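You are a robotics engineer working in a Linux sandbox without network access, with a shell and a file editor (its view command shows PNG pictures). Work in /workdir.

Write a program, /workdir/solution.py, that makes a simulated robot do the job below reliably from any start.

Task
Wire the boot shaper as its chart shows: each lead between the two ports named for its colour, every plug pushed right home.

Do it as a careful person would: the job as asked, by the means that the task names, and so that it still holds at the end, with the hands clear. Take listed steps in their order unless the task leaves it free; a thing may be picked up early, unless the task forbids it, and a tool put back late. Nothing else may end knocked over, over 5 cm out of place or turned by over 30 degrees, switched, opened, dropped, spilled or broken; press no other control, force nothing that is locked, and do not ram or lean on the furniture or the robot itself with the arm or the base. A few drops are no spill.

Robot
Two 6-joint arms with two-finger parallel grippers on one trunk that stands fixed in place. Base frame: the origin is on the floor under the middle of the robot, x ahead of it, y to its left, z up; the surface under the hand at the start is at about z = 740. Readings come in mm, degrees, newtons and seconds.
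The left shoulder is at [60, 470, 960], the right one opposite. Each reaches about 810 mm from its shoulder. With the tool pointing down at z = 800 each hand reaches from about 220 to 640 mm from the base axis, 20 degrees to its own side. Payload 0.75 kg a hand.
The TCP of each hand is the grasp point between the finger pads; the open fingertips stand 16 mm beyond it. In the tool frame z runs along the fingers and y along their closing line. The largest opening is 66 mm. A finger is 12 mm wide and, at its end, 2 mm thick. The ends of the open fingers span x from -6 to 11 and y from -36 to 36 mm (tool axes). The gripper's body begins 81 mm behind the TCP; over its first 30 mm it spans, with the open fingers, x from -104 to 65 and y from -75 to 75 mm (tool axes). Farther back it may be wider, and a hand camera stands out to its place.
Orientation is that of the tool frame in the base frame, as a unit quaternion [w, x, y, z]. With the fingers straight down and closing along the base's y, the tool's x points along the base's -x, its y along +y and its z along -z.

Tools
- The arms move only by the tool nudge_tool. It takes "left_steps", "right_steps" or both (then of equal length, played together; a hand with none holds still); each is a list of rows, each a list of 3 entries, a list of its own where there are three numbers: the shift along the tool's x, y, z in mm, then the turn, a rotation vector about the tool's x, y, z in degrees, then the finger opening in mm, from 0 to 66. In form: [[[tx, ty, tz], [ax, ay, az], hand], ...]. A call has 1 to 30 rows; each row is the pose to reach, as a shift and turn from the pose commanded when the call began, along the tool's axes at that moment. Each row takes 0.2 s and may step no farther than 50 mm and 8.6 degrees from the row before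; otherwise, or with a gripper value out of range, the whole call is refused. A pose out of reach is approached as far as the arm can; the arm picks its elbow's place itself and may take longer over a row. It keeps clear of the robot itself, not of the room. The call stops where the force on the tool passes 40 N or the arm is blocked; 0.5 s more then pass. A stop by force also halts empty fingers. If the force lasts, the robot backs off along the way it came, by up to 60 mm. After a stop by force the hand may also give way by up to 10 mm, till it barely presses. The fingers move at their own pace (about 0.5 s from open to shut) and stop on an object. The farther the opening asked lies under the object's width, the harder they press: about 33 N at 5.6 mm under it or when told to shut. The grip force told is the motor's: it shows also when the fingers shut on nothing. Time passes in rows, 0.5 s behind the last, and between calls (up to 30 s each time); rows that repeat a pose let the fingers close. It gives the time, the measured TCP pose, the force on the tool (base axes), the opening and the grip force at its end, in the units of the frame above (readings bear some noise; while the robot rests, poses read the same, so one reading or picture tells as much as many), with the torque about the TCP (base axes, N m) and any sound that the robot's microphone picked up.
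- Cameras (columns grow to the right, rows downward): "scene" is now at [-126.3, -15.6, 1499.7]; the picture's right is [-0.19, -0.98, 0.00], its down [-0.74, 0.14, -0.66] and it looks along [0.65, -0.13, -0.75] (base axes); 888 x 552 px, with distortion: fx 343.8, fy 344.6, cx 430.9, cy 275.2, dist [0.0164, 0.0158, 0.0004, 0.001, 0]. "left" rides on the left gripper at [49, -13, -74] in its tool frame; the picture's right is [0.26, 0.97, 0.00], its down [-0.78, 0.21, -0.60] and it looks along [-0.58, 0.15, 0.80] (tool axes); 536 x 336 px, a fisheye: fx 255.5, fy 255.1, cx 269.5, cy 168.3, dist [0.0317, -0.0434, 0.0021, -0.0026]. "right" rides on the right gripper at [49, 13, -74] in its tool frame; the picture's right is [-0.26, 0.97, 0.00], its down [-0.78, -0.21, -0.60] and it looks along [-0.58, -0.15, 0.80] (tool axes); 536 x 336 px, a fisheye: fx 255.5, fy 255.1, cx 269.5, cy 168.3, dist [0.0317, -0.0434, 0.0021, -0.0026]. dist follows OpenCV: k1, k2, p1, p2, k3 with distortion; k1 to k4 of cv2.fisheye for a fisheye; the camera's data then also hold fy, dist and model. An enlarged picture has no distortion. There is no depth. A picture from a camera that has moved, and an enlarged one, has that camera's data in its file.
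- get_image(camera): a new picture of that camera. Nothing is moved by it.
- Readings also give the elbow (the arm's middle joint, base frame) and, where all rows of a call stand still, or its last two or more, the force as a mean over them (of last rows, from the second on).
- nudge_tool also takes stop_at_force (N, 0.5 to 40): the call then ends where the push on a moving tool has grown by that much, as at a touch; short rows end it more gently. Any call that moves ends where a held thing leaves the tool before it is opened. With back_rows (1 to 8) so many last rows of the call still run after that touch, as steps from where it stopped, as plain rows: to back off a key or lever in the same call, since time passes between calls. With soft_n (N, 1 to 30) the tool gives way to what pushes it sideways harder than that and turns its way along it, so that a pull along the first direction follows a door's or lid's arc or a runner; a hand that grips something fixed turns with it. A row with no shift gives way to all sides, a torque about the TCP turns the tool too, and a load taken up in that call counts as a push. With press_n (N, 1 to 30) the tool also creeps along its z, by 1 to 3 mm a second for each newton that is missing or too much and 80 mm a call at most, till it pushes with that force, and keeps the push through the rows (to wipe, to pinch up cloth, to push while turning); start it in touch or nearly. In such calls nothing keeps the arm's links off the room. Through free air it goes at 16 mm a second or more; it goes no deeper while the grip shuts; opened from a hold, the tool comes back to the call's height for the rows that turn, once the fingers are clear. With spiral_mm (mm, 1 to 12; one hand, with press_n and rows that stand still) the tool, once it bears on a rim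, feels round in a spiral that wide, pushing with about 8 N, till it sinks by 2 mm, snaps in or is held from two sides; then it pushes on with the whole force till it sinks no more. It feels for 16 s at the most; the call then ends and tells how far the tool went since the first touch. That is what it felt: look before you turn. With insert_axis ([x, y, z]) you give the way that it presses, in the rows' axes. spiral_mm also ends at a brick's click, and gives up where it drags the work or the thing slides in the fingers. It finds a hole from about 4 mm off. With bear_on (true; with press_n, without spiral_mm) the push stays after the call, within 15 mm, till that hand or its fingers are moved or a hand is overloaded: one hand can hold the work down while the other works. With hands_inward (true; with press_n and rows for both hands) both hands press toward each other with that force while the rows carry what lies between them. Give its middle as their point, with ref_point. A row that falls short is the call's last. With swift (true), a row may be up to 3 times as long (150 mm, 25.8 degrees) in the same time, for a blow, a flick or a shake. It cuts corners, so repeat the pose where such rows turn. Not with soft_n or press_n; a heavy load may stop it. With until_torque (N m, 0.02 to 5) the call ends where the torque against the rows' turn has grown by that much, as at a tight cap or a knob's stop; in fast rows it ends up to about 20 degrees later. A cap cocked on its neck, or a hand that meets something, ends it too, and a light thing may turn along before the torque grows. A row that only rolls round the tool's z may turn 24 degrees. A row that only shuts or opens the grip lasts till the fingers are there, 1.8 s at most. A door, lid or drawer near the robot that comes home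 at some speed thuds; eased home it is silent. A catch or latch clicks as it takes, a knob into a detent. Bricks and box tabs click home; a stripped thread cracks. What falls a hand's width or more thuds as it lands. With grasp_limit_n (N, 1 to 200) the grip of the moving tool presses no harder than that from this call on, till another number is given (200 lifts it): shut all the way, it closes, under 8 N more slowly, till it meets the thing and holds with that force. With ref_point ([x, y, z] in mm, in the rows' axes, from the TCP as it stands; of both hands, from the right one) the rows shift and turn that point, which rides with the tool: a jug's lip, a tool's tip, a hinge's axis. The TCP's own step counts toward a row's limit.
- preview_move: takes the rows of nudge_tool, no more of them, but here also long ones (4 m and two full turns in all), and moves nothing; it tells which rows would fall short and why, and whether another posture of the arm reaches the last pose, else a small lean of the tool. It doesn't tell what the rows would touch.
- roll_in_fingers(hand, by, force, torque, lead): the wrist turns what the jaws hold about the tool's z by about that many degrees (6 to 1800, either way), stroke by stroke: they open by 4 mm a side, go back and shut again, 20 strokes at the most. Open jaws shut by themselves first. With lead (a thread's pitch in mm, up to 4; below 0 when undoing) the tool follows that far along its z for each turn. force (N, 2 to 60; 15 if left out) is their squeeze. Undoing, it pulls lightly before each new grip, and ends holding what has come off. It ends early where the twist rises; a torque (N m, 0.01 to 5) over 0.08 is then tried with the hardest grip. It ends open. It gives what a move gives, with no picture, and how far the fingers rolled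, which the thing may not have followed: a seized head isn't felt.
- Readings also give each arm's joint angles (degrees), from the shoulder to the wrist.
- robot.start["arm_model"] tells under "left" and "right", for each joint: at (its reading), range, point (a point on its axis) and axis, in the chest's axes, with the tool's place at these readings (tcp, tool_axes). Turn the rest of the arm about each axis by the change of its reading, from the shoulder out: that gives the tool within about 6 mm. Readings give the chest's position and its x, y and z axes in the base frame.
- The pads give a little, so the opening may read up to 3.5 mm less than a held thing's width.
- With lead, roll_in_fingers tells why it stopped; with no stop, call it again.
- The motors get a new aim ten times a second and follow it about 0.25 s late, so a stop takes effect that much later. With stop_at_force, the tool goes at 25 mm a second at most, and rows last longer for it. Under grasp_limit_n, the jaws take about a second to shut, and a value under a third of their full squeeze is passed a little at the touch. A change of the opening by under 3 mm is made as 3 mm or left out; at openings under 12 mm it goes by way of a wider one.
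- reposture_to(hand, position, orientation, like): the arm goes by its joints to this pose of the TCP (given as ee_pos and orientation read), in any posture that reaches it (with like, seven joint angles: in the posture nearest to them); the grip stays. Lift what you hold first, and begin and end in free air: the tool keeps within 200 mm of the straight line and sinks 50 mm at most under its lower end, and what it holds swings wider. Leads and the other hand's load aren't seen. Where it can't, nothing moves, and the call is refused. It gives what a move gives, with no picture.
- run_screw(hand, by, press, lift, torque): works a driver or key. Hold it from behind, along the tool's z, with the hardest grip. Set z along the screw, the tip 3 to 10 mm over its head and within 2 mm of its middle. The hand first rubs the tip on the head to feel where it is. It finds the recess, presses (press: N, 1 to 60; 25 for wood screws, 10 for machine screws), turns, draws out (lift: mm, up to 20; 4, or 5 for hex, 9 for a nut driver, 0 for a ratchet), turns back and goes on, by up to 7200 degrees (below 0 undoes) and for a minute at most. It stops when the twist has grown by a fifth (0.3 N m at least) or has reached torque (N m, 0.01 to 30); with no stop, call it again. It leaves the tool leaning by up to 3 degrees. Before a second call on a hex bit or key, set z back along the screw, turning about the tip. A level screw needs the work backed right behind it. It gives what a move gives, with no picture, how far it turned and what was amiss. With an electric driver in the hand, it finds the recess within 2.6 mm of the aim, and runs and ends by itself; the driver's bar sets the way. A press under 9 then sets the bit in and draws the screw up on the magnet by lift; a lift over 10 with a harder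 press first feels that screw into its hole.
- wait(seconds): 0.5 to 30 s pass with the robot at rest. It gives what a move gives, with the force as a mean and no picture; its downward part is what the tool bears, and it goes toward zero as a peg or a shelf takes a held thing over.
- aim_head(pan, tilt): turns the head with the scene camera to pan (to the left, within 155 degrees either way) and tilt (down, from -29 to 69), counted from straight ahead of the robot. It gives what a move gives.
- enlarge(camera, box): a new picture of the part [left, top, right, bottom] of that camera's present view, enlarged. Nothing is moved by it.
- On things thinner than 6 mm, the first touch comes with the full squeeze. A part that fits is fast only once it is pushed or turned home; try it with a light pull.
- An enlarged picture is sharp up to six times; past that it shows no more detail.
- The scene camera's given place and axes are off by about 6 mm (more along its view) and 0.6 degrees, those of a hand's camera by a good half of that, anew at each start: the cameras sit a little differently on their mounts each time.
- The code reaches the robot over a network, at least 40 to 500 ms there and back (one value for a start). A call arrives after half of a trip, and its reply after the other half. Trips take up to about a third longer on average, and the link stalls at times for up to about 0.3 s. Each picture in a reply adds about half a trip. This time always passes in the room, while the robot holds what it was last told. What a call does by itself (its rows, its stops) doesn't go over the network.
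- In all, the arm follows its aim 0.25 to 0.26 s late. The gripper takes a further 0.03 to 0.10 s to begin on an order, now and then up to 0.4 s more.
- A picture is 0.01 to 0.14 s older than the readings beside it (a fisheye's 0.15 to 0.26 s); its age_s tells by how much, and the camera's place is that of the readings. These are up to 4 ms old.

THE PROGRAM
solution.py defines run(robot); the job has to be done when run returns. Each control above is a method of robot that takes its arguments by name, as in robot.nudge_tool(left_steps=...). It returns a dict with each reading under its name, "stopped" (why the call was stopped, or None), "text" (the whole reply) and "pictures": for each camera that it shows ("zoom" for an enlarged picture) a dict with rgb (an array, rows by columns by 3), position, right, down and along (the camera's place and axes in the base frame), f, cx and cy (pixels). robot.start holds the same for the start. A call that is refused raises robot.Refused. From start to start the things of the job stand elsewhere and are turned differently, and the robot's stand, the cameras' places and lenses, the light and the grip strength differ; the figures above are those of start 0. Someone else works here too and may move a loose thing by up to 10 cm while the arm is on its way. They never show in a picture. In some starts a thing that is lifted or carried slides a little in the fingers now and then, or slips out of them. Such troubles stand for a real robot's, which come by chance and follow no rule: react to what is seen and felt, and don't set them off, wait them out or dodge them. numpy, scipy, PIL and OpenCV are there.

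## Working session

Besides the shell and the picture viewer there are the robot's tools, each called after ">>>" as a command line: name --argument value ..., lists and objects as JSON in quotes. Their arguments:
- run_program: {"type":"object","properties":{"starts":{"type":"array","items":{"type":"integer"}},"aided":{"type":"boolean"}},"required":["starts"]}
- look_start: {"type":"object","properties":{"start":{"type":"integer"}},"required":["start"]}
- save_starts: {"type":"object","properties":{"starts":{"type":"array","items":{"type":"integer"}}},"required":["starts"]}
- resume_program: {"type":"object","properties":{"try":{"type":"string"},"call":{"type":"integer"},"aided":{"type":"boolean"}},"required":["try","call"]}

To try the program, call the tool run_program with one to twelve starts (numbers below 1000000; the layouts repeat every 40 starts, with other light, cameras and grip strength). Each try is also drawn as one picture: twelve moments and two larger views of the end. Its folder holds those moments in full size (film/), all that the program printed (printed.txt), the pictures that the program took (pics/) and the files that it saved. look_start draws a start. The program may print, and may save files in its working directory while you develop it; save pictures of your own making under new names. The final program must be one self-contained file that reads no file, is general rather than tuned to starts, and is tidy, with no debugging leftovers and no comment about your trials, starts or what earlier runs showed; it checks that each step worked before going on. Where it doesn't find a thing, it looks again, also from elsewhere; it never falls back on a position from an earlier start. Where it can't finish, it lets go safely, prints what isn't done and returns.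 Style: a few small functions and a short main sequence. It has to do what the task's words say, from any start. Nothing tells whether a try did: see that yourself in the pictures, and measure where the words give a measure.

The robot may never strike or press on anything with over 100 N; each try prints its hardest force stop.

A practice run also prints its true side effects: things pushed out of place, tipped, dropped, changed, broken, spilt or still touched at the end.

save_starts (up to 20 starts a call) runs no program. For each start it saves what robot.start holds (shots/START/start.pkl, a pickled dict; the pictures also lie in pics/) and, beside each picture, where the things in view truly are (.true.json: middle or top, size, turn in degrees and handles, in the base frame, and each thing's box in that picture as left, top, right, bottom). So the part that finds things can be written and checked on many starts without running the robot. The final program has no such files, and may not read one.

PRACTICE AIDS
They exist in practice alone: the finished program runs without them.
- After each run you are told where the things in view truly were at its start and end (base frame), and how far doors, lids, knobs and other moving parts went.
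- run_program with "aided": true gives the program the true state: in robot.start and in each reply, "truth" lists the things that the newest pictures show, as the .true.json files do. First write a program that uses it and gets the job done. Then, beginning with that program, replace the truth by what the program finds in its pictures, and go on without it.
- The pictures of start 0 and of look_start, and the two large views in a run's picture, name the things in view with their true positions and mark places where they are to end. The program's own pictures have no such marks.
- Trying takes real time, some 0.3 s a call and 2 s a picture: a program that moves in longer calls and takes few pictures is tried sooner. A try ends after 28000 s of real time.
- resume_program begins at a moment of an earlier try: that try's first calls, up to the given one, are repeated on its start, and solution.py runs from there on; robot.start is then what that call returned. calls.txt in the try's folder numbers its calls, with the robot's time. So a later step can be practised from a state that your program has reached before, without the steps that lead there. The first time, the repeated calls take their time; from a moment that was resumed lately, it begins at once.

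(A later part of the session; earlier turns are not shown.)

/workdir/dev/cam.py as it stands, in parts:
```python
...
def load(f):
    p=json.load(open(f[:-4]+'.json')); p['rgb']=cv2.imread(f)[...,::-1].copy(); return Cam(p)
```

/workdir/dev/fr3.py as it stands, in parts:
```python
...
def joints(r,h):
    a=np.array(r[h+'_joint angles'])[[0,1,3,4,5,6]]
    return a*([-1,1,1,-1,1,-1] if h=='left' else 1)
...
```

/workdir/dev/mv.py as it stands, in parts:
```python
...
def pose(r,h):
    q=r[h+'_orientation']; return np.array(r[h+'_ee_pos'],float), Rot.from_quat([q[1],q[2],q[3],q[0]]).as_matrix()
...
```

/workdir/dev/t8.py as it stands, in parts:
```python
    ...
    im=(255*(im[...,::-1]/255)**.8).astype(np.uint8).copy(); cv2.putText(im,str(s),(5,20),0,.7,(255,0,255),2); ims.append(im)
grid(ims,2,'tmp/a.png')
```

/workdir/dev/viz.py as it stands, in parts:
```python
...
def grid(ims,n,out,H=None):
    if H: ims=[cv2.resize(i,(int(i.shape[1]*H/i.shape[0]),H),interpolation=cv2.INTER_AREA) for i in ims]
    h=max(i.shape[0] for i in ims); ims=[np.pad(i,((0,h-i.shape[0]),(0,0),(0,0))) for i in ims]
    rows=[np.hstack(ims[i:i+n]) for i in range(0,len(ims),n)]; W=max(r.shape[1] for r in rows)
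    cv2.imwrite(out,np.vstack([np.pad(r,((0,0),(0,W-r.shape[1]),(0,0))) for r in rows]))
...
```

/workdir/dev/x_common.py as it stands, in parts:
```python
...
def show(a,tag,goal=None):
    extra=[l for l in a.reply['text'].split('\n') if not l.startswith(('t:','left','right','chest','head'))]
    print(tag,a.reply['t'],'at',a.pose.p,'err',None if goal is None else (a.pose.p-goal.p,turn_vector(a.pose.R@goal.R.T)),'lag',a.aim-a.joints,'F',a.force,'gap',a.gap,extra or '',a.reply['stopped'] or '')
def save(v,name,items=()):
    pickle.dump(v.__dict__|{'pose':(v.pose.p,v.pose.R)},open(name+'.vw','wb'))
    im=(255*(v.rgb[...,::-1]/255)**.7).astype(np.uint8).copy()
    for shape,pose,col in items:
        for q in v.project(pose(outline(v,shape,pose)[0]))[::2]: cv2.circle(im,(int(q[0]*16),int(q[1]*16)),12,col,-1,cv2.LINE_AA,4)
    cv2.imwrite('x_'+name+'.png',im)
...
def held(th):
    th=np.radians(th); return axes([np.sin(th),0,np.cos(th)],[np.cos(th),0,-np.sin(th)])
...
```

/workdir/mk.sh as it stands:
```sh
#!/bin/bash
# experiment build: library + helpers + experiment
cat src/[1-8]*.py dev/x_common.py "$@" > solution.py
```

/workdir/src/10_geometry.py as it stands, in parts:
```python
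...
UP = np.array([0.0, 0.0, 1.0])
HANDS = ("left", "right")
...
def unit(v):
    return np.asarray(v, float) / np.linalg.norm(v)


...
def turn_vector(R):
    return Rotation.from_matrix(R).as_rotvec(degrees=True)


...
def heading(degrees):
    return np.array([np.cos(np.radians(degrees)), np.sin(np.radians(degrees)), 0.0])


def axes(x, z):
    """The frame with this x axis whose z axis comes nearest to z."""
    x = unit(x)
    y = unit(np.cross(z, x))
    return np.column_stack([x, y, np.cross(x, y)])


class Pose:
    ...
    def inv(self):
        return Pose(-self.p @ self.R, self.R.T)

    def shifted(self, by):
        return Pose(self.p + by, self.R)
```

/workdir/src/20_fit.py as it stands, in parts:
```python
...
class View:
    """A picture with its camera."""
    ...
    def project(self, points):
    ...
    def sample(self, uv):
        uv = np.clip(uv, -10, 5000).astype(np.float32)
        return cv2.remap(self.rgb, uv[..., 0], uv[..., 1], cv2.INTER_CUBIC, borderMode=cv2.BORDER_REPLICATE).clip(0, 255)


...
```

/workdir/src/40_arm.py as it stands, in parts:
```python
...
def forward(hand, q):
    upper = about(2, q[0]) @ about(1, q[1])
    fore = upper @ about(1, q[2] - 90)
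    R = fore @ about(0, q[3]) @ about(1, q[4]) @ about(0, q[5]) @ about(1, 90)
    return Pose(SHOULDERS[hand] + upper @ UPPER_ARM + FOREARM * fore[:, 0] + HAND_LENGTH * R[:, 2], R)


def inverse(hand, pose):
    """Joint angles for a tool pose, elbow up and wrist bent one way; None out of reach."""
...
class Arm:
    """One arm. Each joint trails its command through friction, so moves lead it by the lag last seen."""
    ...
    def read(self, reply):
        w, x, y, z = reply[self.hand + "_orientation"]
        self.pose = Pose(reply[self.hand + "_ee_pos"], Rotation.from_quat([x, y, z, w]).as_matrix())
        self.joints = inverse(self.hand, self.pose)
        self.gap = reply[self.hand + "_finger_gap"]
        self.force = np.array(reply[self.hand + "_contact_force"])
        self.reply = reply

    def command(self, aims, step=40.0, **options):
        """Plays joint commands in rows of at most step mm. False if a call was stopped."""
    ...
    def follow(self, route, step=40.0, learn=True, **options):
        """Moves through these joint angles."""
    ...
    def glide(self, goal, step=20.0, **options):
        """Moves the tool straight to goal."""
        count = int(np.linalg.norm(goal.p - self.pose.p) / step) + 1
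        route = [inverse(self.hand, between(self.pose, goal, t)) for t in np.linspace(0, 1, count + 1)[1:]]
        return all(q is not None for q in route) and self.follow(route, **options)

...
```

>>> run_program --starts '[1,7,22]'

```text
start 1: the program ran to its end; ended at 218 s after 120 calls; force stops 0; side effects: none; picture: runs/010_start1/film.png
truly, at the start (base frame, mm): red lead middle [518.0, 400.0, 743.0]; red plug middle [427.0, 519.0, 747.0], turned -59.0 degrees; red plug middle [523.0, 239.0, 747.0], turned -79.0 degrees; green lead middle [410.0, -222.0, 744.0]; green plug middle [355.0, -84.0, 746.0], turned -4.0 degrees; green plug middle [374.0, -366.0, 746.0], turned -87.0 degrees; black lead middle [453.0, 285.0, 743.0]; black plug middle [362.0, 404.0, 746.0], turned 2.0 degrees; black plug middle [447.0, 137.0, 746.0], turned -147.0 degrees; yellow lead middle [361.0, -267.0, 743.0]; yellow plug middle [303.0, -131.0, 746.0], turned 41.0 degrees; yellow plug middle [331.0, -411.0, 746.0], turned 132.0 degrees; blue lead middle [509.0, -202.0, 751.0]; blue plug middle [510.0, -48.0, 747.0], turned -71.0 degrees; blue plug middle [507.0, -344.0, 747.0], turned -77.0 degrees
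truly, at the end (base frame, mm): red lead middle [518.0, 400.0, 743.0]; red plug middle [427.0, 519.0, 747.0], turned -59.0 degrees; red plug middle [523.0, 239.0, 747.0], turned -79.0 degrees; green lead middle [410.0, -222.0, 744.0]; green plug middle [355.0, -84.0, 746.0], turned -4.0 degrees; green plug middle [374.0, -366.0, 746.0], turned -87.0 degrees; black lead middle [453.0, 285.0, 743.0]; black plug middle [362.0, 404.0, 746.0], turned 2.0 degrees; black plug middle [447.0, 137.0, 746.0], turned -147.0 degrees; yellow lead middle [361.0, -267.0, 743.0]; yellow plug middle [303.0, -131.0, 746.0], turned 41.0 degrees; yellow plug middle [331.0, -411.0, 746.0], turned 132.0 degrees; blue lead middle [509.0, -202.0, 751.0]; blue plug middle [510.0, -48.0, 747.0], turned -71.0 degrees; blue plug middle [507.0, -344.0, 747.0], turned -77.0 degrees; spares box lid flap middle [472.0, -627.0, 741.0], turned to 0.0 degrees (shut 90.0, open 0.0)
truly, parts that move: spares box lid flap turns from 90 (shut) to 0 (open) degrees: 0 at the start, 0 to 0 on the way, 0 at the end

start 7: the program ran to its end; ended at 195 s after 120 calls; force stops 0; side effects: none; picture: runs/010_start7/film.png
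truly, at the start (base frame, mm): red lead middle [508.0, 384.0, 750.0]; red plug middle [562.0, 528.0, 747.0], turned -125.0 degrees; red plug middle [456.0, 252.0, 747.0], turned -117.0 degrees; green lead middle [402.0, -144.0, 744.0]; green plug middle [373.0, 1.0, 746.0], turned -166.0 degrees; green plug middle [339.0, -277.0, 746.0], turned 179.0 degrees; black lead middle [436.0, 282.0, 743.0]; black plug middle [330.0, 386.0, 746.0], turned 12.0 degrees; black plug middle [451.0, 134.0, 746.0], turned -142.0 degrees; yellow lead middle [382.0, -217.0, 743.0]; yellow plug middle [304.0, -92.0, 746.0], turned 171.0 degrees; yellow plug middle [369.0, -364.0, 746.0], turned -164.0 degrees; blue lead middle [522.0, -74.0, 743.0]; blue plug middle [511.0, 86.0, 747.0], turned -93.0 degrees; blue plug middle [525.0, -210.0, 747.0], turned -106.0 degrees
truly, at the end (base frame, mm): red lead middle [508.0, 384.0, 750.0]; red plug middle [562.0, 528.0, 747.0], turned -125.0 degrees; red plug middle [456.0, 252.0, 747.0], turned -117.0 degrees; green lead middle [402.0, -144.0, 744.0]; green plug middle [373.0, 1.0, 746.0], turned -166.0 degrees; green plug middle [339.0, -277.0, 746.0], turned 179.0 degrees; black lead middle [436.0, 282.0, 743.0]; black plug middle [330.0, 386.0, 746.0], turned 12.0 degrees; black plug middle [451.0, 134.0, 746.0], turned -142.0 degrees; yellow lead middle [382.0, -217.0, 743.0]; yellow plug middle [304.0, -92.0, 746.0], turned 171.0 degrees; yellow plug middle [369.0, -364.0, 746.0], turned -164.0 degrees; blue lead middle [522.0, -74.0, 743.0]; blue plug middle [511.0, 86.0, 747.0], turned -93.0 degrees; blue plug middle [525.0, -210.0, 747.0], turned -106.0 degrees; spares box lid flap middle [472.0, -577.0, 741.0], turned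 to 0.0 degrees (shut 90.0, open 0.0)
truly, parts that move: spares box lid flap turns from 90 (shut) to 0 (open) degrees: 0 at the start, 0 to 0 on the way, 0 at the end

start 22: the program ran to its end; ended at 182 s after 120 calls; force stops 0; side effects: none; picture: runs/010_start22/film.png
truly, at the start (base frame, mm): red lead middle [463.0, 193.0, 743.0]; red plug middle [399.0, 336.0, 747.0], turned -58.0 degrees; red plug middle [425.0, 41.0, 747.0], turned -117.0 degrees; green lead middle [433.0, -361.0, 743.0]; green plug middle [483.0, -224.0, 746.0], turned 151.0 degrees; green plug middle [468.0, -504.0, 746.0], turned 11.0 degrees; black lead middle [327.0, 158.0, 743.0]; black plug middle [274.0, 298.0, 746.0], turned -14.0 degrees; black plug middle [279.0, 18.0, 746.0], turned -164.0 degrees; yellow lead middle [461.0, -220.0, 743.0]; yellow plug middle [461.0, -72.0, 746.0], turned -30.0 degrees; yellow plug middle [372.0, -337.0, 746.0], turned 167.0 degrees; blue lead middle [485.0, -295.0, 748.0]; blue plug middle [525.0, -146.0, 747.0], turned -139.0 degrees; blue plug middle [529.0, -442.0, 747.0], turned -15.0 degrees
truly, at the end (base frame, mm): red lead middle [463.0, 193.0, 743.0]; red plug middle [399.0, 336.0, 747.0], turned -58.0 degrees; red plug middle [425.0, 41.0, 747.0], turned -117.0 degrees; green lead middle [433.0, -361.0, 743.0]; green plug middle [483.0, -224.0, 746.0], turned 151.0 degrees; green plug middle [468.0, -504.0, 746.0], turned 11.0 degrees; black lead middle [327.0, 158.0, 743.0]; black plug middle [274.0, 298.0, 746.0], turned -14.0 degrees; black plug middle [279.0, 18.0, 746.0], turned -164.0 degrees; yellow lead middle [461.0, -220.0, 743.0]; yellow plug middle [461.0, -72.0, 746.0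], turned -30.0 degrees; yellow plug middle [372.0, -337.0, 746.0], turned 167.0 degrees; blue lead middle [485.0, -295.0, 748.0]; blue plug middle [525.0, -146.0, 747.0], turned -139.0 degrees; blue plug middle [529.0, -442.0, 747.0], turned -15.0 degrees; pressure stud middle [317.0, 631.0, 758.0], turned -90.0 degrees
```

```bash
cd /workdir; cat > dev/t10.py <<'E'
exec(open('dev/viz.py').read())
def jac(h,q):
    P=forward(h,q); J=[]
    for e in np.eye(6):
        Q=forward(h,q+e*.01); J.append(np.r_[(Q.p-P.p)/1000,np.radians(turn_vector(Q.R@P.R.T))]/np.radians(.01))
    return np.array(J).T
for s in(1,7,22):
    L=pickle.load(open(f'runs/010_start{s}/log.pkl','rb'))
    for H in HANDS:
        R=[l for l in L if l[0]==H]
        A=np.array([l[2] for l in R]); Q=np.array([l[3] for l in R]); Q2=np.array([np.array(l[4][H+'_joint angles'])[[0,1,3,4,5,6]]*([-1,1,1,-1,1,-1] if H=='left' else 1) for l in R])
        T=np.array([jac(H,l[3]).T@np.r_[l[4][H+'_contact_force'],l[4][H+'_moment']] for l in R])
        print(s,H,'q-q2',(Q-Q2).mean(0),(Q-Q2).std(0))
        o=[]
        for j in range(6):
            x=(A-Q2)[:,j]; k,b=np.polyfit(x,-T[:,j],1); o.append('k%.2f b%.2f r%.2f'%(k,b,np.std(-T[:,j]-k*x-b)))
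        print('   ',' | '.join(o))
        if s==1 and H=='left':
            for i in range(1,22): print(R[i][1],'dA',A[i]-A[i-1],'dQ',Q2[i]-Q2[i-1],'lag',A[i]-Q2[i],'tau',-T[i])
E
python3 dev/t10.py
```

```text
1 left q-q2 [-0.01 -0.01  0.03  0.11  0.02 -0.15] [0.04 0.05 0.06 0.12 0.09 0.13]
    k1.97 b-0.03 r1.08 | k1.33 b-0.01 r0.80 | k4.65 b-0.38 r1.08 | k-0.03 b0.13 r0.37 | k-0.95 b0.17 r1.12 | k-0.03 b-0.00 r0.05
go dA [ -23.42   39.74  -17.89   87.64  -32.7  -100.29] dQ [ -23.2   38.4  -17.4   87.8  -33.5 -100.4] lag [-0.36  0.72 -0.28  0.44  0.29 -0.35] tau [-1.08  1.21 -1.66  0.49 -1.29  0.06]
r0 dA [ 0.45 -1.01  0.41 -0.79  0.58  0.95] dQ [ 0.2  0.   0.  -0.3  0.3  0.4] lag [-0.11 -0.29  0.12 -0.05  0.57  0.21] tau [ 0.65 -0.7   0.66 -0.22  0.78 -0.04]
r0 dA [ 0.35 -0.27 -0.12  0.96 -0.77 -0.31] dQ [ 0.3  0.   0.   0.3 -0.5  0.3] lag [-0.06 -0.56 -0.    0.61  0.3  -0.4 ] tau [-0.13 -1.13  0.05  0.06  0.42  0.05]
r0 dA [-0.64 -0.4  -0.15 -1.09  0.36  0.42] dQ [-0.3  0.   0.  -0.8  0.   0.1] lag [-0.4  -0.96 -0.16  0.32  0.66 -0.08] tau [-0.06 -2.27 -0.3   0.02  0.51 -0.04]
r0 dA [ 0.14  0.47 -0.96 -1.94  0.08  2.6 ] dQ [-0.1 -0.1 -0.8 -2.3  0.4  2.8] lag [-0.16 -0.38 -0.32  0.68  0.34 -0.29] tau [-0.59 -1.48 -2.12  0.43 -0.01 -0.07]
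r0 dA [-0.5   0.38 -2.38 -2.26  0.86  2.31] dQ [-0.5  0.  -2.2 -1.8  0.7  2. ] lag [-0.15 -0.   -0.5   0.22  0.5   0.03] tau [-1.37 -0.84 -2.35  0.49 -0.55 -0.04]
r0 dA [-0.63  0.11  4.57  6.82 -1.08 -8.4 ] dQ [-0.9  0.1  3.6  6.3 -0.5 -8.1] lag [ 0.12  0.01  0.47  0.74 -0.07 -0.28] tau [ 0.62 -0.02  1.07 -0.28  0.17 -0.  ]
w0 dA [0. 0. 0. 0. 0. 0.] dQ [ 0.   0.   0.1  0.  -0.1  0. ] lag [ 0.12  0.01  0.37  0.74  0.03 -0.28] tau [ 0.1   0.13  0.78 -0.19 -0.02  0.01]
r0 dA [ 0.2   0.52 -2.62 -2.19  1.21  2.45] dQ [ 0.  -0.1 -1.9 -1.9  0.8  1.9] lag [ 0.31  0.63 -0.36  0.45  0.44  0.27] tau [-0.17  0.36 -2.59  0.54 -0.49 -0.09]
r0 dA [ 0.25 -0.55  0.77 -0.52 -0.47  0.52] dQ [0.3 0.1 0.3 0.  0.  0.3] lag [ 0.26 -0.03  0.12 -0.07 -0.03  0.5 ] tau [ 1.2   0.48  1.83 -0.44  0.54 -0.01]
r0 dA [ 0.86 -0.31  1.31  1.06 -0.42 -0.95] dQ [ 0.9  0.   1.   0.2 -0.4 -0.3] lag [ 0.22 -0.34  0.43  0.8  -0.05 -0.15] tau [ 1.11  0.45  2.36 -0.53  0.53  0.03]
r0 dA [-0.93  1.53 -1.2   1.68  0.78 -2.  ] dQ [-0.7  0.4 -0.4  2.   0.3 -2.1] lag [-0.01  0.79 -0.37  0.47  0.42 -0.05] tau [-1.47  1.64 -1.45  0.43 -0.94  0.06]
r0 dA [ 0.09 -2.28  1.16 -3.02  0.13  3.09] dQ [-0.1  0.   0.5 -3.1  0.2  3. ] lag [ 0.18 -1.49  0.28  0.55  0.35  0.04] tau [ 1.32 -2.91  1.6  -0.45  1.92 -0.05]
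r0 dA [ 0.28 -1.04  1.1  -0.03 -1.04  0.24] dQ [ 0.3 -0.9  1.   0.1 -0.7  0. ] lag [ 0.16 -1.63  0.39  0.42  0.01  0.28] tau [ 1.67 -2.21  2.04 -0.37  1.43  0.09]
w0 dA [0. 0. 0. 0. 0. 0.] dQ [ 0.  -0.1  0.1  0.   0.   0. ] lag [ 0.16 -1.53  0.29  0.42  0.01  0.28] tau [ 1.66 -2.38  1.67 -0.33  1.44  0.03]
r0 dA [ 1.08  1.27 -1.29  2.14 -0.74 -1.72] dQ [ 1.1  0.  -0.5  1.6 -0.8 -1. ] lag [ 0.14 -0.26 -0.51  0.96  0.07 -0.44] tau [ 0.36 -1.66 -2.44  0.64 -0.16  0.02]
r0 dA [-0.89  1.39 -0.81  0.95  1.25 -1.47] dQ [-0.7  0.5 -1.   1.2  1.  -1.5] lag [-0.05  0.62 -0.32  0.72  0.32 -0.41] tau [-1.76  1.25 -2.06  0.57 -1.04  0.06]
r0 dA [-0.13 -1.56  1.95 -1.19 -0.32  1.51] dQ [-0.2  0.   1.3 -0.7  0.   1. ] lag [ 0.03 -0.93  0.33  0.22  0.    0.1 ] tau [ 0.48 -1.03  1.9  -0.51  0.87 -0.03]
r0 dA [ 0.03  0.62 -0.91 -0.96 -0.04 -0.39] dQ [ 0.  -0.1 -0.1 -1.3 -0.1  0.1] lag [ 0.06 -0.21 -0.48  0.56  0.06 -0.39] tau [-0.44 -0.95 -1.88  0.49 -0.52  0.02]
r0 dA [-0.46 -1.13  0.52  0.39  0.49  1.32] dQ [-0.4  0.  -0.1 -0.2  0.3  1.6] lag [-0.   -1.34  0.14  1.15  0.25 -0.66] tau [ 0.41 -2.94  0.2  -0.12  1.31 -0.06]
r0 dA [ 1.45  1.77 -1.01  2.24 -1.05 -2.64] dQ [ 1.2  0.  -0.4  3.  -0.7 -3.3] lag [ 0.25  0.43 -0.47  0.39 -0.1  -0.  ] tau [-0.39  0.34 -2.5   0.53 -1.02 -0.06]
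1 right q-q2 [ 0.01 -0.    0.02 -0.1   0.01  0.15] [0.04 0.05 0.06 0.15 0.08 0.14]
    k3.69 b0.16 r1.06 | k1.46 b0.23 r0.94 | k4.47 b-1.14 r1.35 | k-0.34 b-0.35 r0.43 | k-0.21 b-0.15 r1.31 | k-0.04 b0.00 r0.05
7 left q-q2 [-0.01  0.    0.02  0.1   0.02 -0.16] [0.04 0.04 0.06 0.11 0.07 0.12]
    k1.53 b0.01 r1.15 | k1.32 b0.08 r0.90 | k4.55 b-0.76 r1.30 | k0.20 b0.07 r0.44 | k-0.23 b0.02 r1.27 | k-0.04 b-0.01 r0.05
7 right q-q2 [ 0.01  0.01  0.02 -0.09  0.01  0.14] [0.04 0.04 0.07 0.13 0.07 0.13]
    k0.87 b0.20 r1.08 | k1.51 b-0.01 r0.84 | k3.87 b-0.38 r1.42 | k-0.21 b-0.18 r0.37 | k0.88 b-0.23 r1.20 | k-0.04 b0.02 r0.07
22 left q-q2 [-0.01 -0.01  0.04  0.12 -0.01 -0.16] [0.03 0.04 0.07 0.12 0.09 0.11]
    k1.95 b0.00 r1.12 | k1.59 b-0.27 r0.81 | k4.45 b0.28 r1.29 | k0.30 b-0.01 r0.36 | k0.09 b0.02 r1.14 | k-0.03 b-0.00 r0.06
22 right q-q2 [ 0.01 -0.01  0.01 -0.08  0.01  0.12] [0.04 0.04 0.07 0.14 0.07 0.15]
    k1.72 b0.23 r1.17 | k1.48 b0.52 r0.96 | k4.62 b-0.34 r1.23 | k-0.51 b-0.25 r0.42 | k0.31 b-0.14 r1.31 | k-0.08 b0.02 r0.06
```

```bash
cd /workdir; cat > dev/x4.py <<'E'
def run(robot):
    LOG=[]; rng=np.random.default_rng(1)
    for h,s in(('left',1),):
        a=Arm(robot,h); a.opening=0
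        def rec(tag): LOG.append((h,tag,a.aim.copy(),a.joints.copy(),{k:v for k,v in a.reply.items() if k not in('pictures','truth')}))
        a.follow([inverse(h,Pose((300,400*s,950),axes([-1,0,0],-UP)))]); rec('park')
        for n,(p,az,th) in enumerate([((500,560*s,800),12,35),((420,600*s,800),-50,40)]):
            g=Pose(p,axes(-UP,-heading(az)))@Pose(R=held(th)).inv
            a.follow([inverse(h,g.shifted(UP*60))]); a.glide(g.shifted(-UP*35)); rec('go')
            for d in [(0,0,-50),(-3,0,-60),(-7,0,-70),(-11,0,-80),(-15,0,-88),(-19,0,-88),(-23,0,-88),(-15,0,-88),(-15,5,-88),(-15,10,-88),(-15,-5,-88),(-15,-10,-88),(-15,0,-88),(-7,0,-70),(0,0,-50),(0,0,-20)]:
                if not a.command([inverse(h,g.shifted(d))],step=5): print('stopped',n,d); break
                rec(f'p{n}')
            a.glide(g.shifted(UP*100))
    pickle.dump(LOG,open('log.pkl','wb'))
E
./mk.sh dev/x4.py; python3 -c "import solution"
```

```text
(no output)
```

>>> run_program --starts '[0]' --aided true

```text
start 0: the program ran to its end; ended at 47 s after 19 calls; force stops 2, the hardest at 47 N; side effects: none; picture: runs/011_start0/film.png
truly, at the start (base frame, mm): red lead middle [444.0, 217.0, 743.0]; red plug middle [387.0, 353.0, 747.0], turned -83.0 degrees; red plug middle [464.0, 67.0, 747.0], turned -72.0 degrees; green lead middle [460.0, -212.0, 744.0]; green plug middle [462.0, -58.0, 746.0], turned 117.0 degrees; green plug middle [376.0, -324.0, 746.0], turned 0.0 degrees; black lead middle [305.0, 131.0, 743.0]; black plug middle [258.0, 273.0, 746.0], turned -17.0 degrees; black plug middle [251.0, -7.0, 746.0], turned -166.0 degrees; yellow lead middle [329.0, -356.0, 743.0]; yellow plug middle [244.0, -239.0, 746.0], turned 1.0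 degrees; yellow plug middle [326.0, -506.0, 746.0], turned -146.0 degrees; blue lead middle [455.0, -315.0, 743.0]; blue plug middle [379.0, -193.0, 747.0], turned -38.0 degrees; blue plug middle [485.0, -470.0, 747.0], turned -82.0 degrees
truly, at the end (base frame, mm): red lead middle [444.0, 217.0, 743.0]; red plug middle [387.0, 353.0, 747.0], turned -83.0 degrees; red plug middle [464.0, 67.0, 747.0], turned -72.0 degrees; green lead middle [460.0, -212.0, 744.0]; green plug middle [462.0, -58.0, 746.0], turned 117.0 degrees; green plug middle [376.0, -324.0, 746.0], turned 0.0 degrees; black lead middle [305.0, 131.0, 743.0]; black plug middle [258.0, 273.0, 746.0], turned -17.0 degrees; black plug middle [251.0, -7.0, 746.0], turned -166.0 degrees; yellow lead middle [329.0, -356.0, 743.0]; yellow plug middle [244.0, -239.0, 746.0], turned 1.0 degrees; yellow plug middle [326.0, -506.0, 746.0], turned -146.0 degrees; blue lead middle [455.0, -315.0, 743.0]; blue plug middle [379.0, -193.0, 747.0], turned -38.0 degrees; blue plug middle [485.0, -470.0, 747.0], turned -82.0 degrees; right toe block middle [436.0, 674.0, 758.0], turned -90.0 degrees
stopped 0 (-15, 0, -88)
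stopped 1 (-7, 0, -70)
```

```bash
cd /workdir; cat > dev/t11.py <<'E'
exec(open('dev/t10.py').read().split('for s in(1')[0])
L=pickle.load(open(sorted(glob.glob('runs/*/log.pkl'))[-1],'rb'))[1:]
H='left'
A=np.array([l[2] for l in L]); Q=np.array([l[3] for l in L])
T=np.array([jac(H,l[3]).T@np.r_[l[4][H+'_contact_force'],l[4][H+'_moment']] for l in L])
for l,t in zip(L,T): print(l[1],l[4][H+'_ee_pos'],'lag',l[2]-l[3],'tau',-t,'F',l[4][H+'_contact_force'])
for j in range(6):
    x=(A-Q)[:,j]; k,b=np.polyfit(x,-T[:,j],1); print('k%.2f b%.2f r%.2f'%(k,b,np.std(-T[:,j]-k*x-b)))
E
python3 dev/t11.py
```

```text
go [496.7, 551.6, 804.0] lag [   0.7     8.04   -0.98  199.14    6.75 -197.53] tau [-1.46  1.48  1.49 -0.01  0.55 -0.  ] F [1.5, 3.8, 3.4]
p0 [494.7, 550.7, 798.1] lag [   0.72    9.34   -0.87  203.66    8.94 -201.69] tau [-0.55  1.65  0.68 -0.07  0.14 -0.07] F [-1.0, 1.4, 4.7]
p0 [493.7, 551.0, 788.7] lag [  1.1    9.43  -0.89  15.85  10.5  -13.49] tau [-0.92  2.3   2.44  0.07 -0.83  0.07] F [3.3, 2.7, 4.6]
p0 [489.7, 549.1, 779.0] lag [   0.94    9.73   -1.59  350.64    9.69 -348.67] tau [ 0.75  2.41  2.53  0.06 -0.86  0.07] F [4.2, -1.2, 4.7]
p0 [485.9, 548.8, 769.3] lag [   0.95    9.97   -1.93  352.2     9.6  -350.21] tau [ 0.28  3.07  2.96 -0.05 -1.03 -0.05] F [4.2, 0.2, 6.0]
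p0 [482.4, 548.5, 760.4] lag [   1.05    9.95   -2.04  354.27    9.59 -352.08] tau [ 0.62  2.41  2.7   0.01 -0.95  0.04] F [4.8, -0.7, 4.2]
p0 [477.2, 547.7, 757.6] lag [ 1.16  9.68 -2.07 -5.32  9.65  7.47] tau [ 0.4   1.88  3.08 -0.12 -1.02 -0.11] F [6.7, 0.5, 2.0]
p0 [476.4, 547.8, 757.6] lag [ 1.24  9.45 -1.74 -4.89  9.17  7.13] tau [ 0.64  1.81  5.72  0.08 -2.    0.11] F [14.7, 1.0, -2.2]
go [422.5, 600.1, 763.6] lag [ 0.29  0.22  0.1   0.25 -0.28 -0.33] tau [ 0.54  0.78 -1.55 -0.45 -1.39 -0.09] F [-4.8, -2.6, 5.4]
p1 [423.4, 599.5, 754.6] lag [ 0.13  0.36  0.36  0.13 -0.75 -0.33] tau [ 0.26  1.16 -0.52 -0.13 -1.02 -0.04] F [-2.5, -1.1, 5.1]
p1 [424.0, 599.8, 753.1] lag [ 0.32  1.51  0.59 -0.43 -1.47  0.43] tau [-0.24  5.82 -1.32 -0.32 -2.77  0.07] F [-10.9, -3.3, 22.2]
k0.22 b-0.14 r0.69
k-0.02 b2.39 r1.28
k-1.94 b-0.29 r1.02
k0.00 b-0.14 r0.14
k0.08 b-1.54 r0.77
k-0.00 b-0.00 r0.07
```

```bash
cd /workdir; cat > dev/x4.py <<'E'
def run(robot):
    LOG=[]; rng=np.random.default_rng(1)
    for h,s in(('left',1),):
        a=Arm(robot,h); a.opening=0
        def rec(tag): LOG.append((h,tag,a.aim.copy(),a.joints.copy(),{k:v for k,v in a.reply.items() if k not in('pictures','truth')}))
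        a.follow([inverse(h,Pose((300,400*s,950),axes([-1,0,0],-UP)))]); rec('park')
        for n,(p,az,th) in enumerate([((420,560*s,800),-50,40),((500,520*s,800),0,15)]):
            g=Pose(p,axes(-UP,-heading(az)))@Pose(R=held(th)).inv
            a.follow([inverse(h,g.shifted(UP*60))]); a.glide(g.shifted(-UP*35)); rec('go')
            while a.force[2]<10: a.glide(a.pose.shifted(-UP*4),learn=False); rec('touch')
            q0=a.aim.copy()
            for d in [(0,.7,.3,0,0,0),(0,1.4,.6,0,-.5,0),(0,1.4,1.2,0,-.5,0),(0,1.4,1.8,0,-.5,0),(0,1.4,.6,0,-.5,0),(0,1.4,0,0,-.5,0),(0,1.4,.6,0,-.5,0),(1,1.4,.6,0,-.5,0),(-1,1.4,.6,0,-.5,0),(0,1.4,.6,2,-.5,0),(0,1.4,.6,-2,-.5,0),(0,1.4,.6,0,-1.5,0),(0,1.4,.6,0,1,0),(0,0,0,0,0,0)]:
                if not a.command([q0+d],step=5): print('stopped',n,d); break
                rec(f'p{n}')
            a.glide(g.shifted(UP*100))
    pickle.dump(LOG,open('log.pkl','wb'))
E
./mk.sh dev/x4.py; python3 -c "import solution"
```

```text
(no output)
```

>>> run_program --starts '[0]' --aided true

```text
start 0: the program ran to its end; ended at 57 s after 28 calls; force stops 1, the hardest at 44 N; side effects: none; picture: runs/012_start0/film.png
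truly, at the start (base frame, mm): red lead middle [444.0, 217.0, 743.0]; red plug middle [387.0, 353.0, 747.0], turned -83.0 degrees; red plug middle [464.0, 67.0, 747.0], turned -72.0 degrees; green lead middle [460.0, -212.0, 744.0]; green plug middle [462.0, -58.0, 746.0], turned 117.0 degrees; green plug middle [376.0, -324.0, 746.0], turned 0.0 degrees; black lead middle [305.0, 131.0, 743.0]; black plug middle [258.0, 273.0, 746.0], turned -17.0 degrees; black plug middle [251.0, -7.0, 746.0], turned -166.0 degrees; yellow lead middle [329.0, -356.0, 743.0]; yellow plug middle [244.0, -239.0, 746.0], turned 1.0 degrees; yellow plug middle [326.0, -506.0, 746.0], turned -146.0 degrees; blue lead middle [455.0, -315.0, 743.0]; blue plug middle [379.0, -193.0, 747.0], turned -38.0 degrees; blue plug middle [485.0, -470.0, 747.0], turned -82.0 degrees
truly, at the end (base frame, mm): red lead middle [444.0, 217.0, 743.0]; red plug middle [387.0, 353.0, 747.0], turned -83.0 degrees; red plug middle [464.0, 67.0, 747.0], turned -72.0 degrees; green lead middle [460.0, -212.0, 744.0]; green plug middle [462.0, -58.0, 746.0], turned 117.0 degrees; green plug middle [376.0, -324.0, 746.0], turned 0.0 degrees; black lead middle [305.0, 131.0, 743.0]; black plug middle [258.0, 273.0, 746.0], turned -17.0 degrees; black plug middle [251.0, -7.0, 746.0], turned -166.0 degrees; yellow lead middle [329.0, -356.0, 743.0]; yellow plug middle [244.0, -239.0, 746.0], turned 1.0 degrees; yellow plug middle [326.0, -506.0, 746.0], turned -146.0 degrees; blue lead middle [455.0, -315.0, 743.0]; blue plug middle [379.0, -193.0, 747.0], turned -38.0 degrees; blue plug middle [485.0, -470.0, 747.0], turned -82.0 degrees; left toe block middle [529.0, 674.0, 758.0], turned -90.0 degrees
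stopped 0 (0, 1.4, 0.6, 0, -0.5, 0)
```

```bash
cd /workdir; python3 dev/t11.py
```

```text
go [417.3, 555.7, 761.2] lag [ 0.33 -0.06 -0.92  1.23 -0.93 -0.65] tau [ 1.36  0.   -3.48 -0.97 -1.93 -0.07] F [-8.4, -5.2, 6.1]
touch [417.1, 554.9, 755.6] lag [ 0.36  0.04 -0.76  0.92 -0.94 -0.24] tau [ 1.59  0.55 -3.79 -0.95 -2.2  -0.01] F [-9.4, -6.5, 8.6]
touch [417.5, 555.2, 755.1] lag [ 0.12  0.76 -0.73  0.38 -1.59  0.14] tau [ 0.02  4.32 -4.11 -1.15 -3.02  0.09] F [-17.0, -4.4, 22.6]
p0 [417.4, 555.4, 754.7] lag [-0.06  1.28 -0.47  0.8  -1.78 -0.63] tau [-1.48  6.59 -2.67 -0.68 -3.01  0.19] F [-17.5, -0.7, 28.2]
go [501.2, 522.9, 764.5] lag [ 0.43  0.62 -0.61 -2.05  0.01  1.31] tau [ 0.25 -0.62 -4.25 -0.04 -2.29 -0.04] F [-11.9, -1.9, 4.3]
touch [501.7, 523.3, 761.0] lag [ 0.36  0.78 -0.68 -1.92  0.28  1.13] tau [ 0.54  1.16 -1.72  0.02 -1.32 -0.06] F [-6.7, -1.9, 6.4]
touch [501.7, 523.4, 757.0] lag [ 0.36  0.67 -0.58 -1.96 -0.13  1.17] tau [ 0.5   0.46 -3.43 -0.   -2.07 -0.04] F [-10.9, -2.4, 6.7]
touch [503.1, 523.6, 757.2] lag [ 0.34  1.25 -0.54 -1.9  -0.2   1.22] tau [ 0.01  3.99 -0.3  -0.09 -1.17 -0.07] F [-6.8, -0.7, 13.3]
p1 [503.3, 523.7, 756.9] lag [ 0.38  1.92 -0.29 -2.16  0.02  1.48] tau [-0.2   7.7   1.55  0.07 -0.76  0.08] F [-7.3, -0.6, 21.7]
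p1 [503.5, 523.8, 756.5] lag [ 0.24  2.58 -0.1  -1.37 -0.16  0.64] tau [ 0.08 11.34  3.05 -0.   -0.43 -0.03] F [-8.9, -1.2, 30.2]
p1 [503.4, 523.7, 756.6] lag [ 0.24  2.63  0.38 -1.31  0.02  0.6 ] tau [-0.01 11.32  4.71  0.17  0.57  0.12] F [-4.0, -0.7, 27.5]
p1 [503.3, 523.6, 756.6] lag [ 0.35  2.72  0.73 -1.86  0.47  1.18] tau [-0.01 13.65  9.45  0.21  2.41  0.13] F [7.5, 0.7, 28.5]
p1 [503.3, 523.5, 756.8] lag [ 0.43  2.72 -0.4  -2.23  0.29  1.46] tau [ 0.56  8.61 -0.1   0.1  -1.38  0.02] F [-14.6, -3.1, 25.9]
p1 [503.4, 523.7, 756.7] lag [ 0.36  2.63 -0.75 -2.   -0.11  1.19] tau [ 0.11  8.88 -0.6   0.13 -2.14  0.09] F [-15.7, -2.3, 28.5]
p1 [503.5, 523.7, 756.5] lag [ 0.3   2.61 -0.21 -1.65  0.05  0.95] tau [ 0.08 12.18  4.42 -0.05 -0.13 -0.07] F [-5.4, -0.7, 31.5]
p1 [503.3, 523.9, 756.7] lag [ 1.23  2.63 -0.15 -1.4  -0.16  0.78] tau [ 2.67  8.42 -0.86  0.38 -1.85 -0.08] F [-16.0, -7.8, 26.5]
p1 [503.7, 523.5, 756.6] lag [-0.59  2.62 -0.2  -2.1   0.09  0.87] tau [-2.9  12.69  4.69 -0.58  0.   -0.05] F [-6.3, 5.8, 32.6]
p1 [503.6, 523.5, 756.6] lag [ 0.64  2.62 -0.19 -1.46  0.05  1.36] tau [ 0.87 10.91  2.81  0.4  -0.74  0.2 ] F [-8.1, -3.3, 29.9]
p1 [503.5, 524.0, 756.6] lag [ 0.    2.6  -0.15 -2.13 -0.09  0.6 ] tau [-0.49 10.25  1.51 -0.29 -0.91 -0.18] F [-12.4, -0.1, 28.8]
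p1 [503.8, 523.9, 756.4] lag [ 0.34  2.63 -0.34 -1.99 -0.56  1.63] tau [-0.18 12.04  1.93  0.18 -1.49  0.18] F [-12.7, -1.5, 34.9]
p1 [503.4, 523.6, 757.0] lag [ 0.31  2.67 -0.14 -1.68  1.32  0.87] tau [ 0.52  7.31  1.79  0.11 -0.05  0.02] F [-6.9, -2.1, 18.9]
p1 [503.5, 523.7, 757.0] lag [ 0.3   1.23 -0.62 -1.69  0.12  0.76] tau [ 0.15  4.66  0.44 -0.08 -0.86 -0.07] F [-5.6, -0.9, 14.2]
k3.02 b-0.75 r0.46
k4.30 b-0.74 r1.71
k8.00 b3.31 r1.69
k-0.31 b-0.56 r0.27
k1.26 b-0.90 r0.90
k0.01 b0.00 r0.10
```

```bash
cd /workdir; cat > dev/t12.py <<'E'
exec(open('dev/viz.py').read())
for s in(1,7,22):
    L=pickle.load(open(f'runs/010_start{s}/log.pkl','rb'))
    for H in HANDS:
      for n in '01':
        R=[l for l in L if l[0]==H and l[1]=='r'+n]
        A=np.array([l[2] for l in R]); Q=np.array([np.array(l[4][H+'_joint angles'])[[0,1,3,4,5,6]]*([-1,1,1,-1,1,-1] if H=='left' else 1) for l in R])
        o=[]
        for j in range(6):
            # one-step prediction from measured previous
            best=min((np.std(Q[1:,j]-np.clip(Q[:-1,j],A[1:,j]+b-d,A[1:,j]+b+d)),abs(np.mean(Q[1:,j]-np.clip(Q[:-1,j],A[1:,j]+b-d,A[1:,j]+b+d))),d,b) for d in np.arange(0,1.6,.05) for b in np.arange(-1.5,1.5,.05) if abs(np.mean(Q[1:,j]-np.clip(Q[:-1,j],A[1:,j]+b-d,A[1:,j]+b+d)))<.04)
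            _,_,d,b=best; e=Q[1:,j]-np.clip(Q[:-1,j],A[1:,j]+b-d,A[1:,j]+b+d)
            o.append('d%.2f b%5.2f sd%.2f ac%5.2f'%(d,b,e.std(),np.corrcoef(e[1:],e[:-1])[0,1]))
        print(s,H[0],n,' | '.join(o))
E
python3 dev/t12.py
```

```text
1 l 0 d0.10 b-0.05 sd0.12 ac 0.64 | d1.15 b 0.45 sd0.06 ac-0.42 | d0.35 b 0.05 sd0.10 ac-0.40 | d0.15 b-0.55 sd0.25 ac-0.35 | d0.20 b-0.15 sd0.13 ac 0.14 | d0.20 b 0.10 sd0.30 ac-0.06
1 l 1 d0.10 b 0.05 sd0.08 ac 0.47 | d1.35 b 0.90 sd0.08 ac-0.02 | d0.40 b-0.15 sd0.14 ac-0.14 | d0.15 b-0.50 sd0.35 ac-0.09 | d0.25 b 0.10 sd0.16 ac-0.06 | d0.20 b 0.40 sd0.38 ac-0.09
1 r 0 d0.15 b 0.05 sd0.09 ac 0.17 | d1.10 b 0.55 sd0.05 ac-0.32 | d0.45 b-0.15 sd0.17 ac 0.22 | d0.25 b 0.60 sd0.32 ac 0.02 | d0.20 b-0.30 sd0.18 ac-0.10 | d0.30 b-0.15 sd0.39 ac 0.24
1 r 1 d0.15 b-0.10 sd0.07 ac 0.38 | d1.20 b 0.80 sd0.07 ac 0.12 | d0.45 b-0.20 sd0.22 ac 0.17 | d0.20 b 0.60 sd0.37 ac-0.16 | d0.20 b 0.05 sd0.17 ac 0.09 | d0.25 b-0.35 sd0.35 ac-0.11
7 l 0 d0.15 b 0.00 sd0.10 ac 0.33 | d1.05 b 0.45 sd0.05 ac 0.29 | d0.35 b-0.05 sd0.11 ac 0.12 | d0.15 b-0.50 sd0.30 ac-0.30 | d0.20 b-0.10 sd0.14 ac 0.18 | d0.20 b 0.40 sd0.27 ac-0.09
7 l 1 d0.20 b 0.00 sd0.09 ac 0.32 | d1.30 b 0.80 sd0.06 ac-0.25 | d0.45 b-0.20 sd0.23 ac 0.25 | d0.05 b-0.30 sd0.35 ac-0.20 | d0.25 b 0.25 sd0.21 ac-0.10 | d0.00 b 0.30 sd0.31 ac-0.21
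7 r 0 d0.20 b 0.00 sd0.09 ac 0.21 | d1.10 b 0.40 sd0.06 ac 0.06 | d0.30 b-0.15 sd0.13 ac 0.31 | d0.05 b 0.65 sd0.27 ac 0.01 | d0.25 b-0.35 sd0.13 ac-0.19 | d0.15 b-0.35 sd0.31 ac-0.03
7 r 1 d0.15 b 0.00 sd0.08 ac 0.42 | d1.25 b 0.60 sd0.07 ac-0.02 | d0.40 b 0.00 sd0.20 ac-0.00 | d0.15 b 0.45 sd0.33 ac-0.14 | d0.20 b 0.15 sd0.17 ac 0.21 | d0.15 b-0.40 sd0.32 ac-0.20
22 l 0 d0.15 b 0.00 sd0.09 ac 0.31 | d1.10 b 0.15 sd0.06 ac 0.06 | d0.40 b 0.10 sd0.12 ac-0.18 | d0.15 b-0.50 sd0.36 ac-0.56 | d0.20 b-0.35 sd0.14 ac 0.06 | d0.10 b 0.00 sd0.32 ac-0.34
22 l 1 d0.20 b-0.05 sd0.08 ac 0.16 | d1.25 b 0.35 sd0.05 ac 0.09 | d0.30 b 0.15 sd0.20 ac 0.43 | d0.05 b-0.35 sd0.35 ac 0.34 | d0.20 b 0.05 sd0.21 ac 0.10 | d0.05 b 0.05 sd0.36 ac 0.50
22 r 0 d0.15 b 0.05 sd0.07 ac-0.10 | d1.05 b 0.50 sd0.05 ac-0.27 | d0.50 b-0.10 sd0.10 ac-0.06 | d0.25 b 0.40 sd0.26 ac-0.19 | d0.25 b-0.05 sd0.16 ac-0.18 | d0.10 b-0.40 sd0.28 ac-0.16
22 r 1 d0.15 b 0.05 sd0.07 ac 0.08 | d1.15 b 0.75 sd0.04 ac 0.01 | d0.55 b 0.10 sd0.22 ac 0.24 | d0.25 b 0.15 sd0.39 ac-0.42 | d0.20 b 0.15 sd0.17 ac-0.13 | d0.20 b-0.35 sd0.43 ac-0.02
```

```bash
cd /workdir; cat > dev/x5.py <<'E'
def run(robot):
    a=Arm(robot,'left'); b=Arm(robot,'right'); a.opening=20
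    b.follow([inverse('right',Pose((300,-480,1050),axes([-1,0,0],-UP)))])
    robot.aim_head(pan=0,tilt=50)
    def shot(n):
        v=View(robot.get_image(camera='scene')['pictures']['scene']); c=v.project(a.pose([0,0,-70])); r=v.f[0]*170/np.linalg.norm(a.pose.p-v.pose.p)
        z=View(robot.enlarge(camera='scene',box=[int(c[0]-r),int(c[1]-r),int(c[0]+r),int(c[1]+r)])['pictures']['zoom']); save(z,n); pickle.dump((a.pose.p,a.pose.R),open(n+'.pose','wb'))
    cam=robot.start['pictures']['scene']['position']
    c=np.array([430,120,1000.]); d=unit(c-cam); side=unit(np.cross(UP,d))
    for n,R in enumerate([axes(-d,-side),axes(np.cross(d,side),-side),axes(-np.cross(d,side),-side),axes(-d,-UP)]):
        g=Pose(c+70*R[:,2],R); q=inverse('left',g); print(n,q)
        if q is None or abs(q[3])>165 or abs(q[5])>165: continue
        a.follow([q]); show(a,n,g); shot(f'h{n}')
    for p in[(230,300,760),(215,300,760),(200,300,760),(230,100,760),(230,480,760),(260,300,760)]:
        g=Pose(p,axes([0,1,0],UP)@held(55).T); a.follow([inverse('left',Pose((330,p[1],860),g.R))])
        rel=forward('left',a.aim).inv@g; print(p,robot.preview_move(left_steps=[[rel.p.tolist(),turn_vector(rel.R).tolist(),20]])['text'][:300])
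E
./mk.sh dev/x5.py; python3 -c "import solution"
```

```text
(no output)
```

>>> run_program --starts '[0]' --aided true

```text
start 0: the program ran to its end; ended at 50 s after 26 calls; force stops 0; side effects: none; picture: runs/013_start0/film.png
truly, at the start (base frame, mm): red lead middle [444.0, 217.0, 743.0]; red plug middle [387.0, 353.0, 747.0], turned -83.0 degrees; red plug middle [464.0, 67.0, 747.0], turned -72.0 degrees; green lead middle [460.0, -212.0, 744.0]; green plug middle [462.0, -58.0, 746.0], turned 117.0 degrees; green plug middle [376.0, -324.0, 746.0], turned 0.0 degrees; black lead middle [305.0, 131.0, 743.0]; black plug middle [258.0, 273.0, 746.0], turned -17.0 degrees; black plug middle [251.0, -7.0, 746.0], turned -166.0 degrees; yellow lead middle [329.0, -356.0, 743.0]; yellow plug middle [244.0, -239.0, 746.0], turned 1.0 degrees; yellow plug middle [326.0, -506.0, 746.0], turned -146.0 degrees; blue lead middle [455.0, -315.0, 743.0]; blue plug middle [379.0, -193.0, 747.0], turned -38.0 degrees; blue plug middle [485.0, -470.0, 747.0], turned -82.0 degrees
truly, at the end (base frame, mm): red lead middle [444.0, 217.0, 743.0]; red plug middle [387.0, 353.0, 747.0], turned -83.0 degrees; red plug middle [464.0, 67.0, 747.0], turned -72.0 degrees; green lead middle [460.0, -212.0, 744.0]; green plug middle [462.0, -58.0, 746.0], turned 117.0 degrees; green plug middle [376.0, -324.0, 746.0], turned 0.0 degrees; black lead middle [305.0, 131.0, 743.0]; black plug middle [258.0, 273.0, 746.0], turned -17.0 degrees; black plug middle [251.0, -7.0, 746.0], turned -166.0 degrees; yellow lead middle [329.0, -356.0, 743.0]; yellow plug middle [244.0, -239.0, 746.0], turned 1.0 degrees; yellow plug middle [326.0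, -506.0, 746.0], turned -146.0 degrees; blue lead middle [455.0, -315.0, 743.0]; blue plug middle [379.0, -193.0, 747.0], turned -38.0 degrees; blue plug middle [485.0, -470.0, 747.0], turned -82.0 degrees; thumb nut middle [347.0, 619.0, 747.0], turned -90.0 degrees
truly, parts that move: spares box lid flap turns from 90 (shut) to 0 (open) degrees: 0 at the start, 0 to 0 on the way, 0 at the end
0 [ -33.42   26.15  106.45 -126.09   57.36   12.39]
0 9.1 at [447.1  52.5 996.9] err (array([ 0.52,  0.51, -3.1 ]), array([0.04, 0.69, 0.04])) lag [ 0.04 -1.41  0.24 -0.1  -0.27  0.52] F [12.9 -8.2 -6.5] gap 19.8  
1 [ -33.42   26.15  106.45 -126.09   57.36  -77.61]
1 14.2 at [447.   53.  997.9] err (array([ 0.42,  1.01, -2.1 ]), array([0.17, 0.2 , 0.22])) lag [-0.19 -1.4   0.02  0.04 -0.17 -0.22] F [ 9.8 -5.  -6.4] gap 19.8  
2 [ -33.42   26.15  106.45 -126.09   57.36  102.39]
2 21.4 at [ 445.2   51.6 1000.8] err (array([-1.38, -0.39,  0.8 ]), array([-0.11,  0.27, -0.18])) lag [-0.08 -1.22 -0.4   0.03  0.13  0.75] F [-0.3 -0.3 -7. ] gap 19.8  
3 [-36.06  47.37  46.76 -32.69 111.68 -55.02]
3 29.1 at [386.3 108.6 945.7] err (array([ 1.02, -0.5 , -1.56]), array([-0.08,  0.64,  0.04])) lag [-0.25  0.29  0.59  0.57 -0.43  0.04] F [-22.5  17.3  -3.7] gap 19.8  
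(230, 300, 760) left hand would fall short: row 1 (row 1: the arm would meet the robot's body; short by 29.0 mm and 0.0 degrees; no clear posture reaches the last pose from here; it does with the tool turned by [0.0, 12.0, 8.0] degrees about the base axes)
(215, 300, 760) left hand would fall short: row 1 (row 1: the arm would meet the robot's body; short by 34.0 mm and 0.0 degrees; no clear posture reaches the last pose from here; it does with the tool turned by [0.0, 25.0, 17.0] degrees about the base axes)
(200, 300, 760) left hand would fall short: row 1 (row 1: the arm would meet the robot's body; short by 38.0 mm and 0.0 degrees; no clear posture reaches the last pose from here; it does with the tool turned by [0.0, 25.0, 17.0] degrees about the base axes)
(230, 100, 760) left hand would fall short: row 1 (row 1: the arm would meet the robot's body; short by 25.0 mm and 0.0 degrees; no clear posture reaches the last pose from here; it does with the tool turned by [0.0, 12.0, 8.0] degrees about the base axes)
(230, 480, 760) left hand would fall short: row 1 (row 1: the arm would meet the robot's body; short by 32.0 mm and 0.0 degrees; no clear posture reaches the last pose from here; it does with the tool turned by [0.0, 12.0, 8.0] degrees about the base axes)
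(260, 300, 760) every row is in reach
```

```bash
cd /workdir; cat >> dev/viz.py <<'E'
def loadw(f):
    v=View.__new__(View); v.__dict__=pickle.load(open(f,'rb')); v.pose=Pose(*v.pose); return v
E
cat > dev/t13.py <<'E'
exec(open('dev/viz.py').read())
ims=[]
for n,plane in((0,'yz'),(1,'xz'),(3,'xy')):
    v=loadw(f'runs/013_start0/h{n}.vw'); T=Pose(*pickle.load(open(f'runs/013_start0/h{n}.pose','rb')))
    s=.5
    a,b=np.meshgrid(np.arange(-130,130,s),np.arange(-210,40,s) if plane!='xy' else np.arange(-125,125,s))
    P={'yz':np.dstack([0*a,a,b]),'xz':np.dstack([a,0*a,b]),'xy':np.dstack([a,b,0*a-100])}[plane]
    im=(255*(v.sample(v.project(T(P)))[...,::-1]/255)**.5).astype(np.uint8).copy()
    for k in range(-200,201,20):
        x=int((k-a[0,0])/s); y=int((k-b[0,0])/s)
        cv2.line(im,(x,0),(x,8),(0,0,255)); cv2.line(im,(0,y),(8,y),(0,0,255))
        if k%40==0: cv2.putText(im,str(k),(x-10,20),0,.35,(0,0,255)); cv2.putText(im,str(k),(10,y+4),0,.35,(0,0,255))
        for m in range(-200,201,20): cv2.circle(im,(x,int((m-b[0,0])/s)),1,(0,255,255),-1)
    ims.append(im)
grid(ims,3,'tmp/a.png')
E
rm -f tmp/a.png; python3 dev/t13.py
```

```text
(no output)
```

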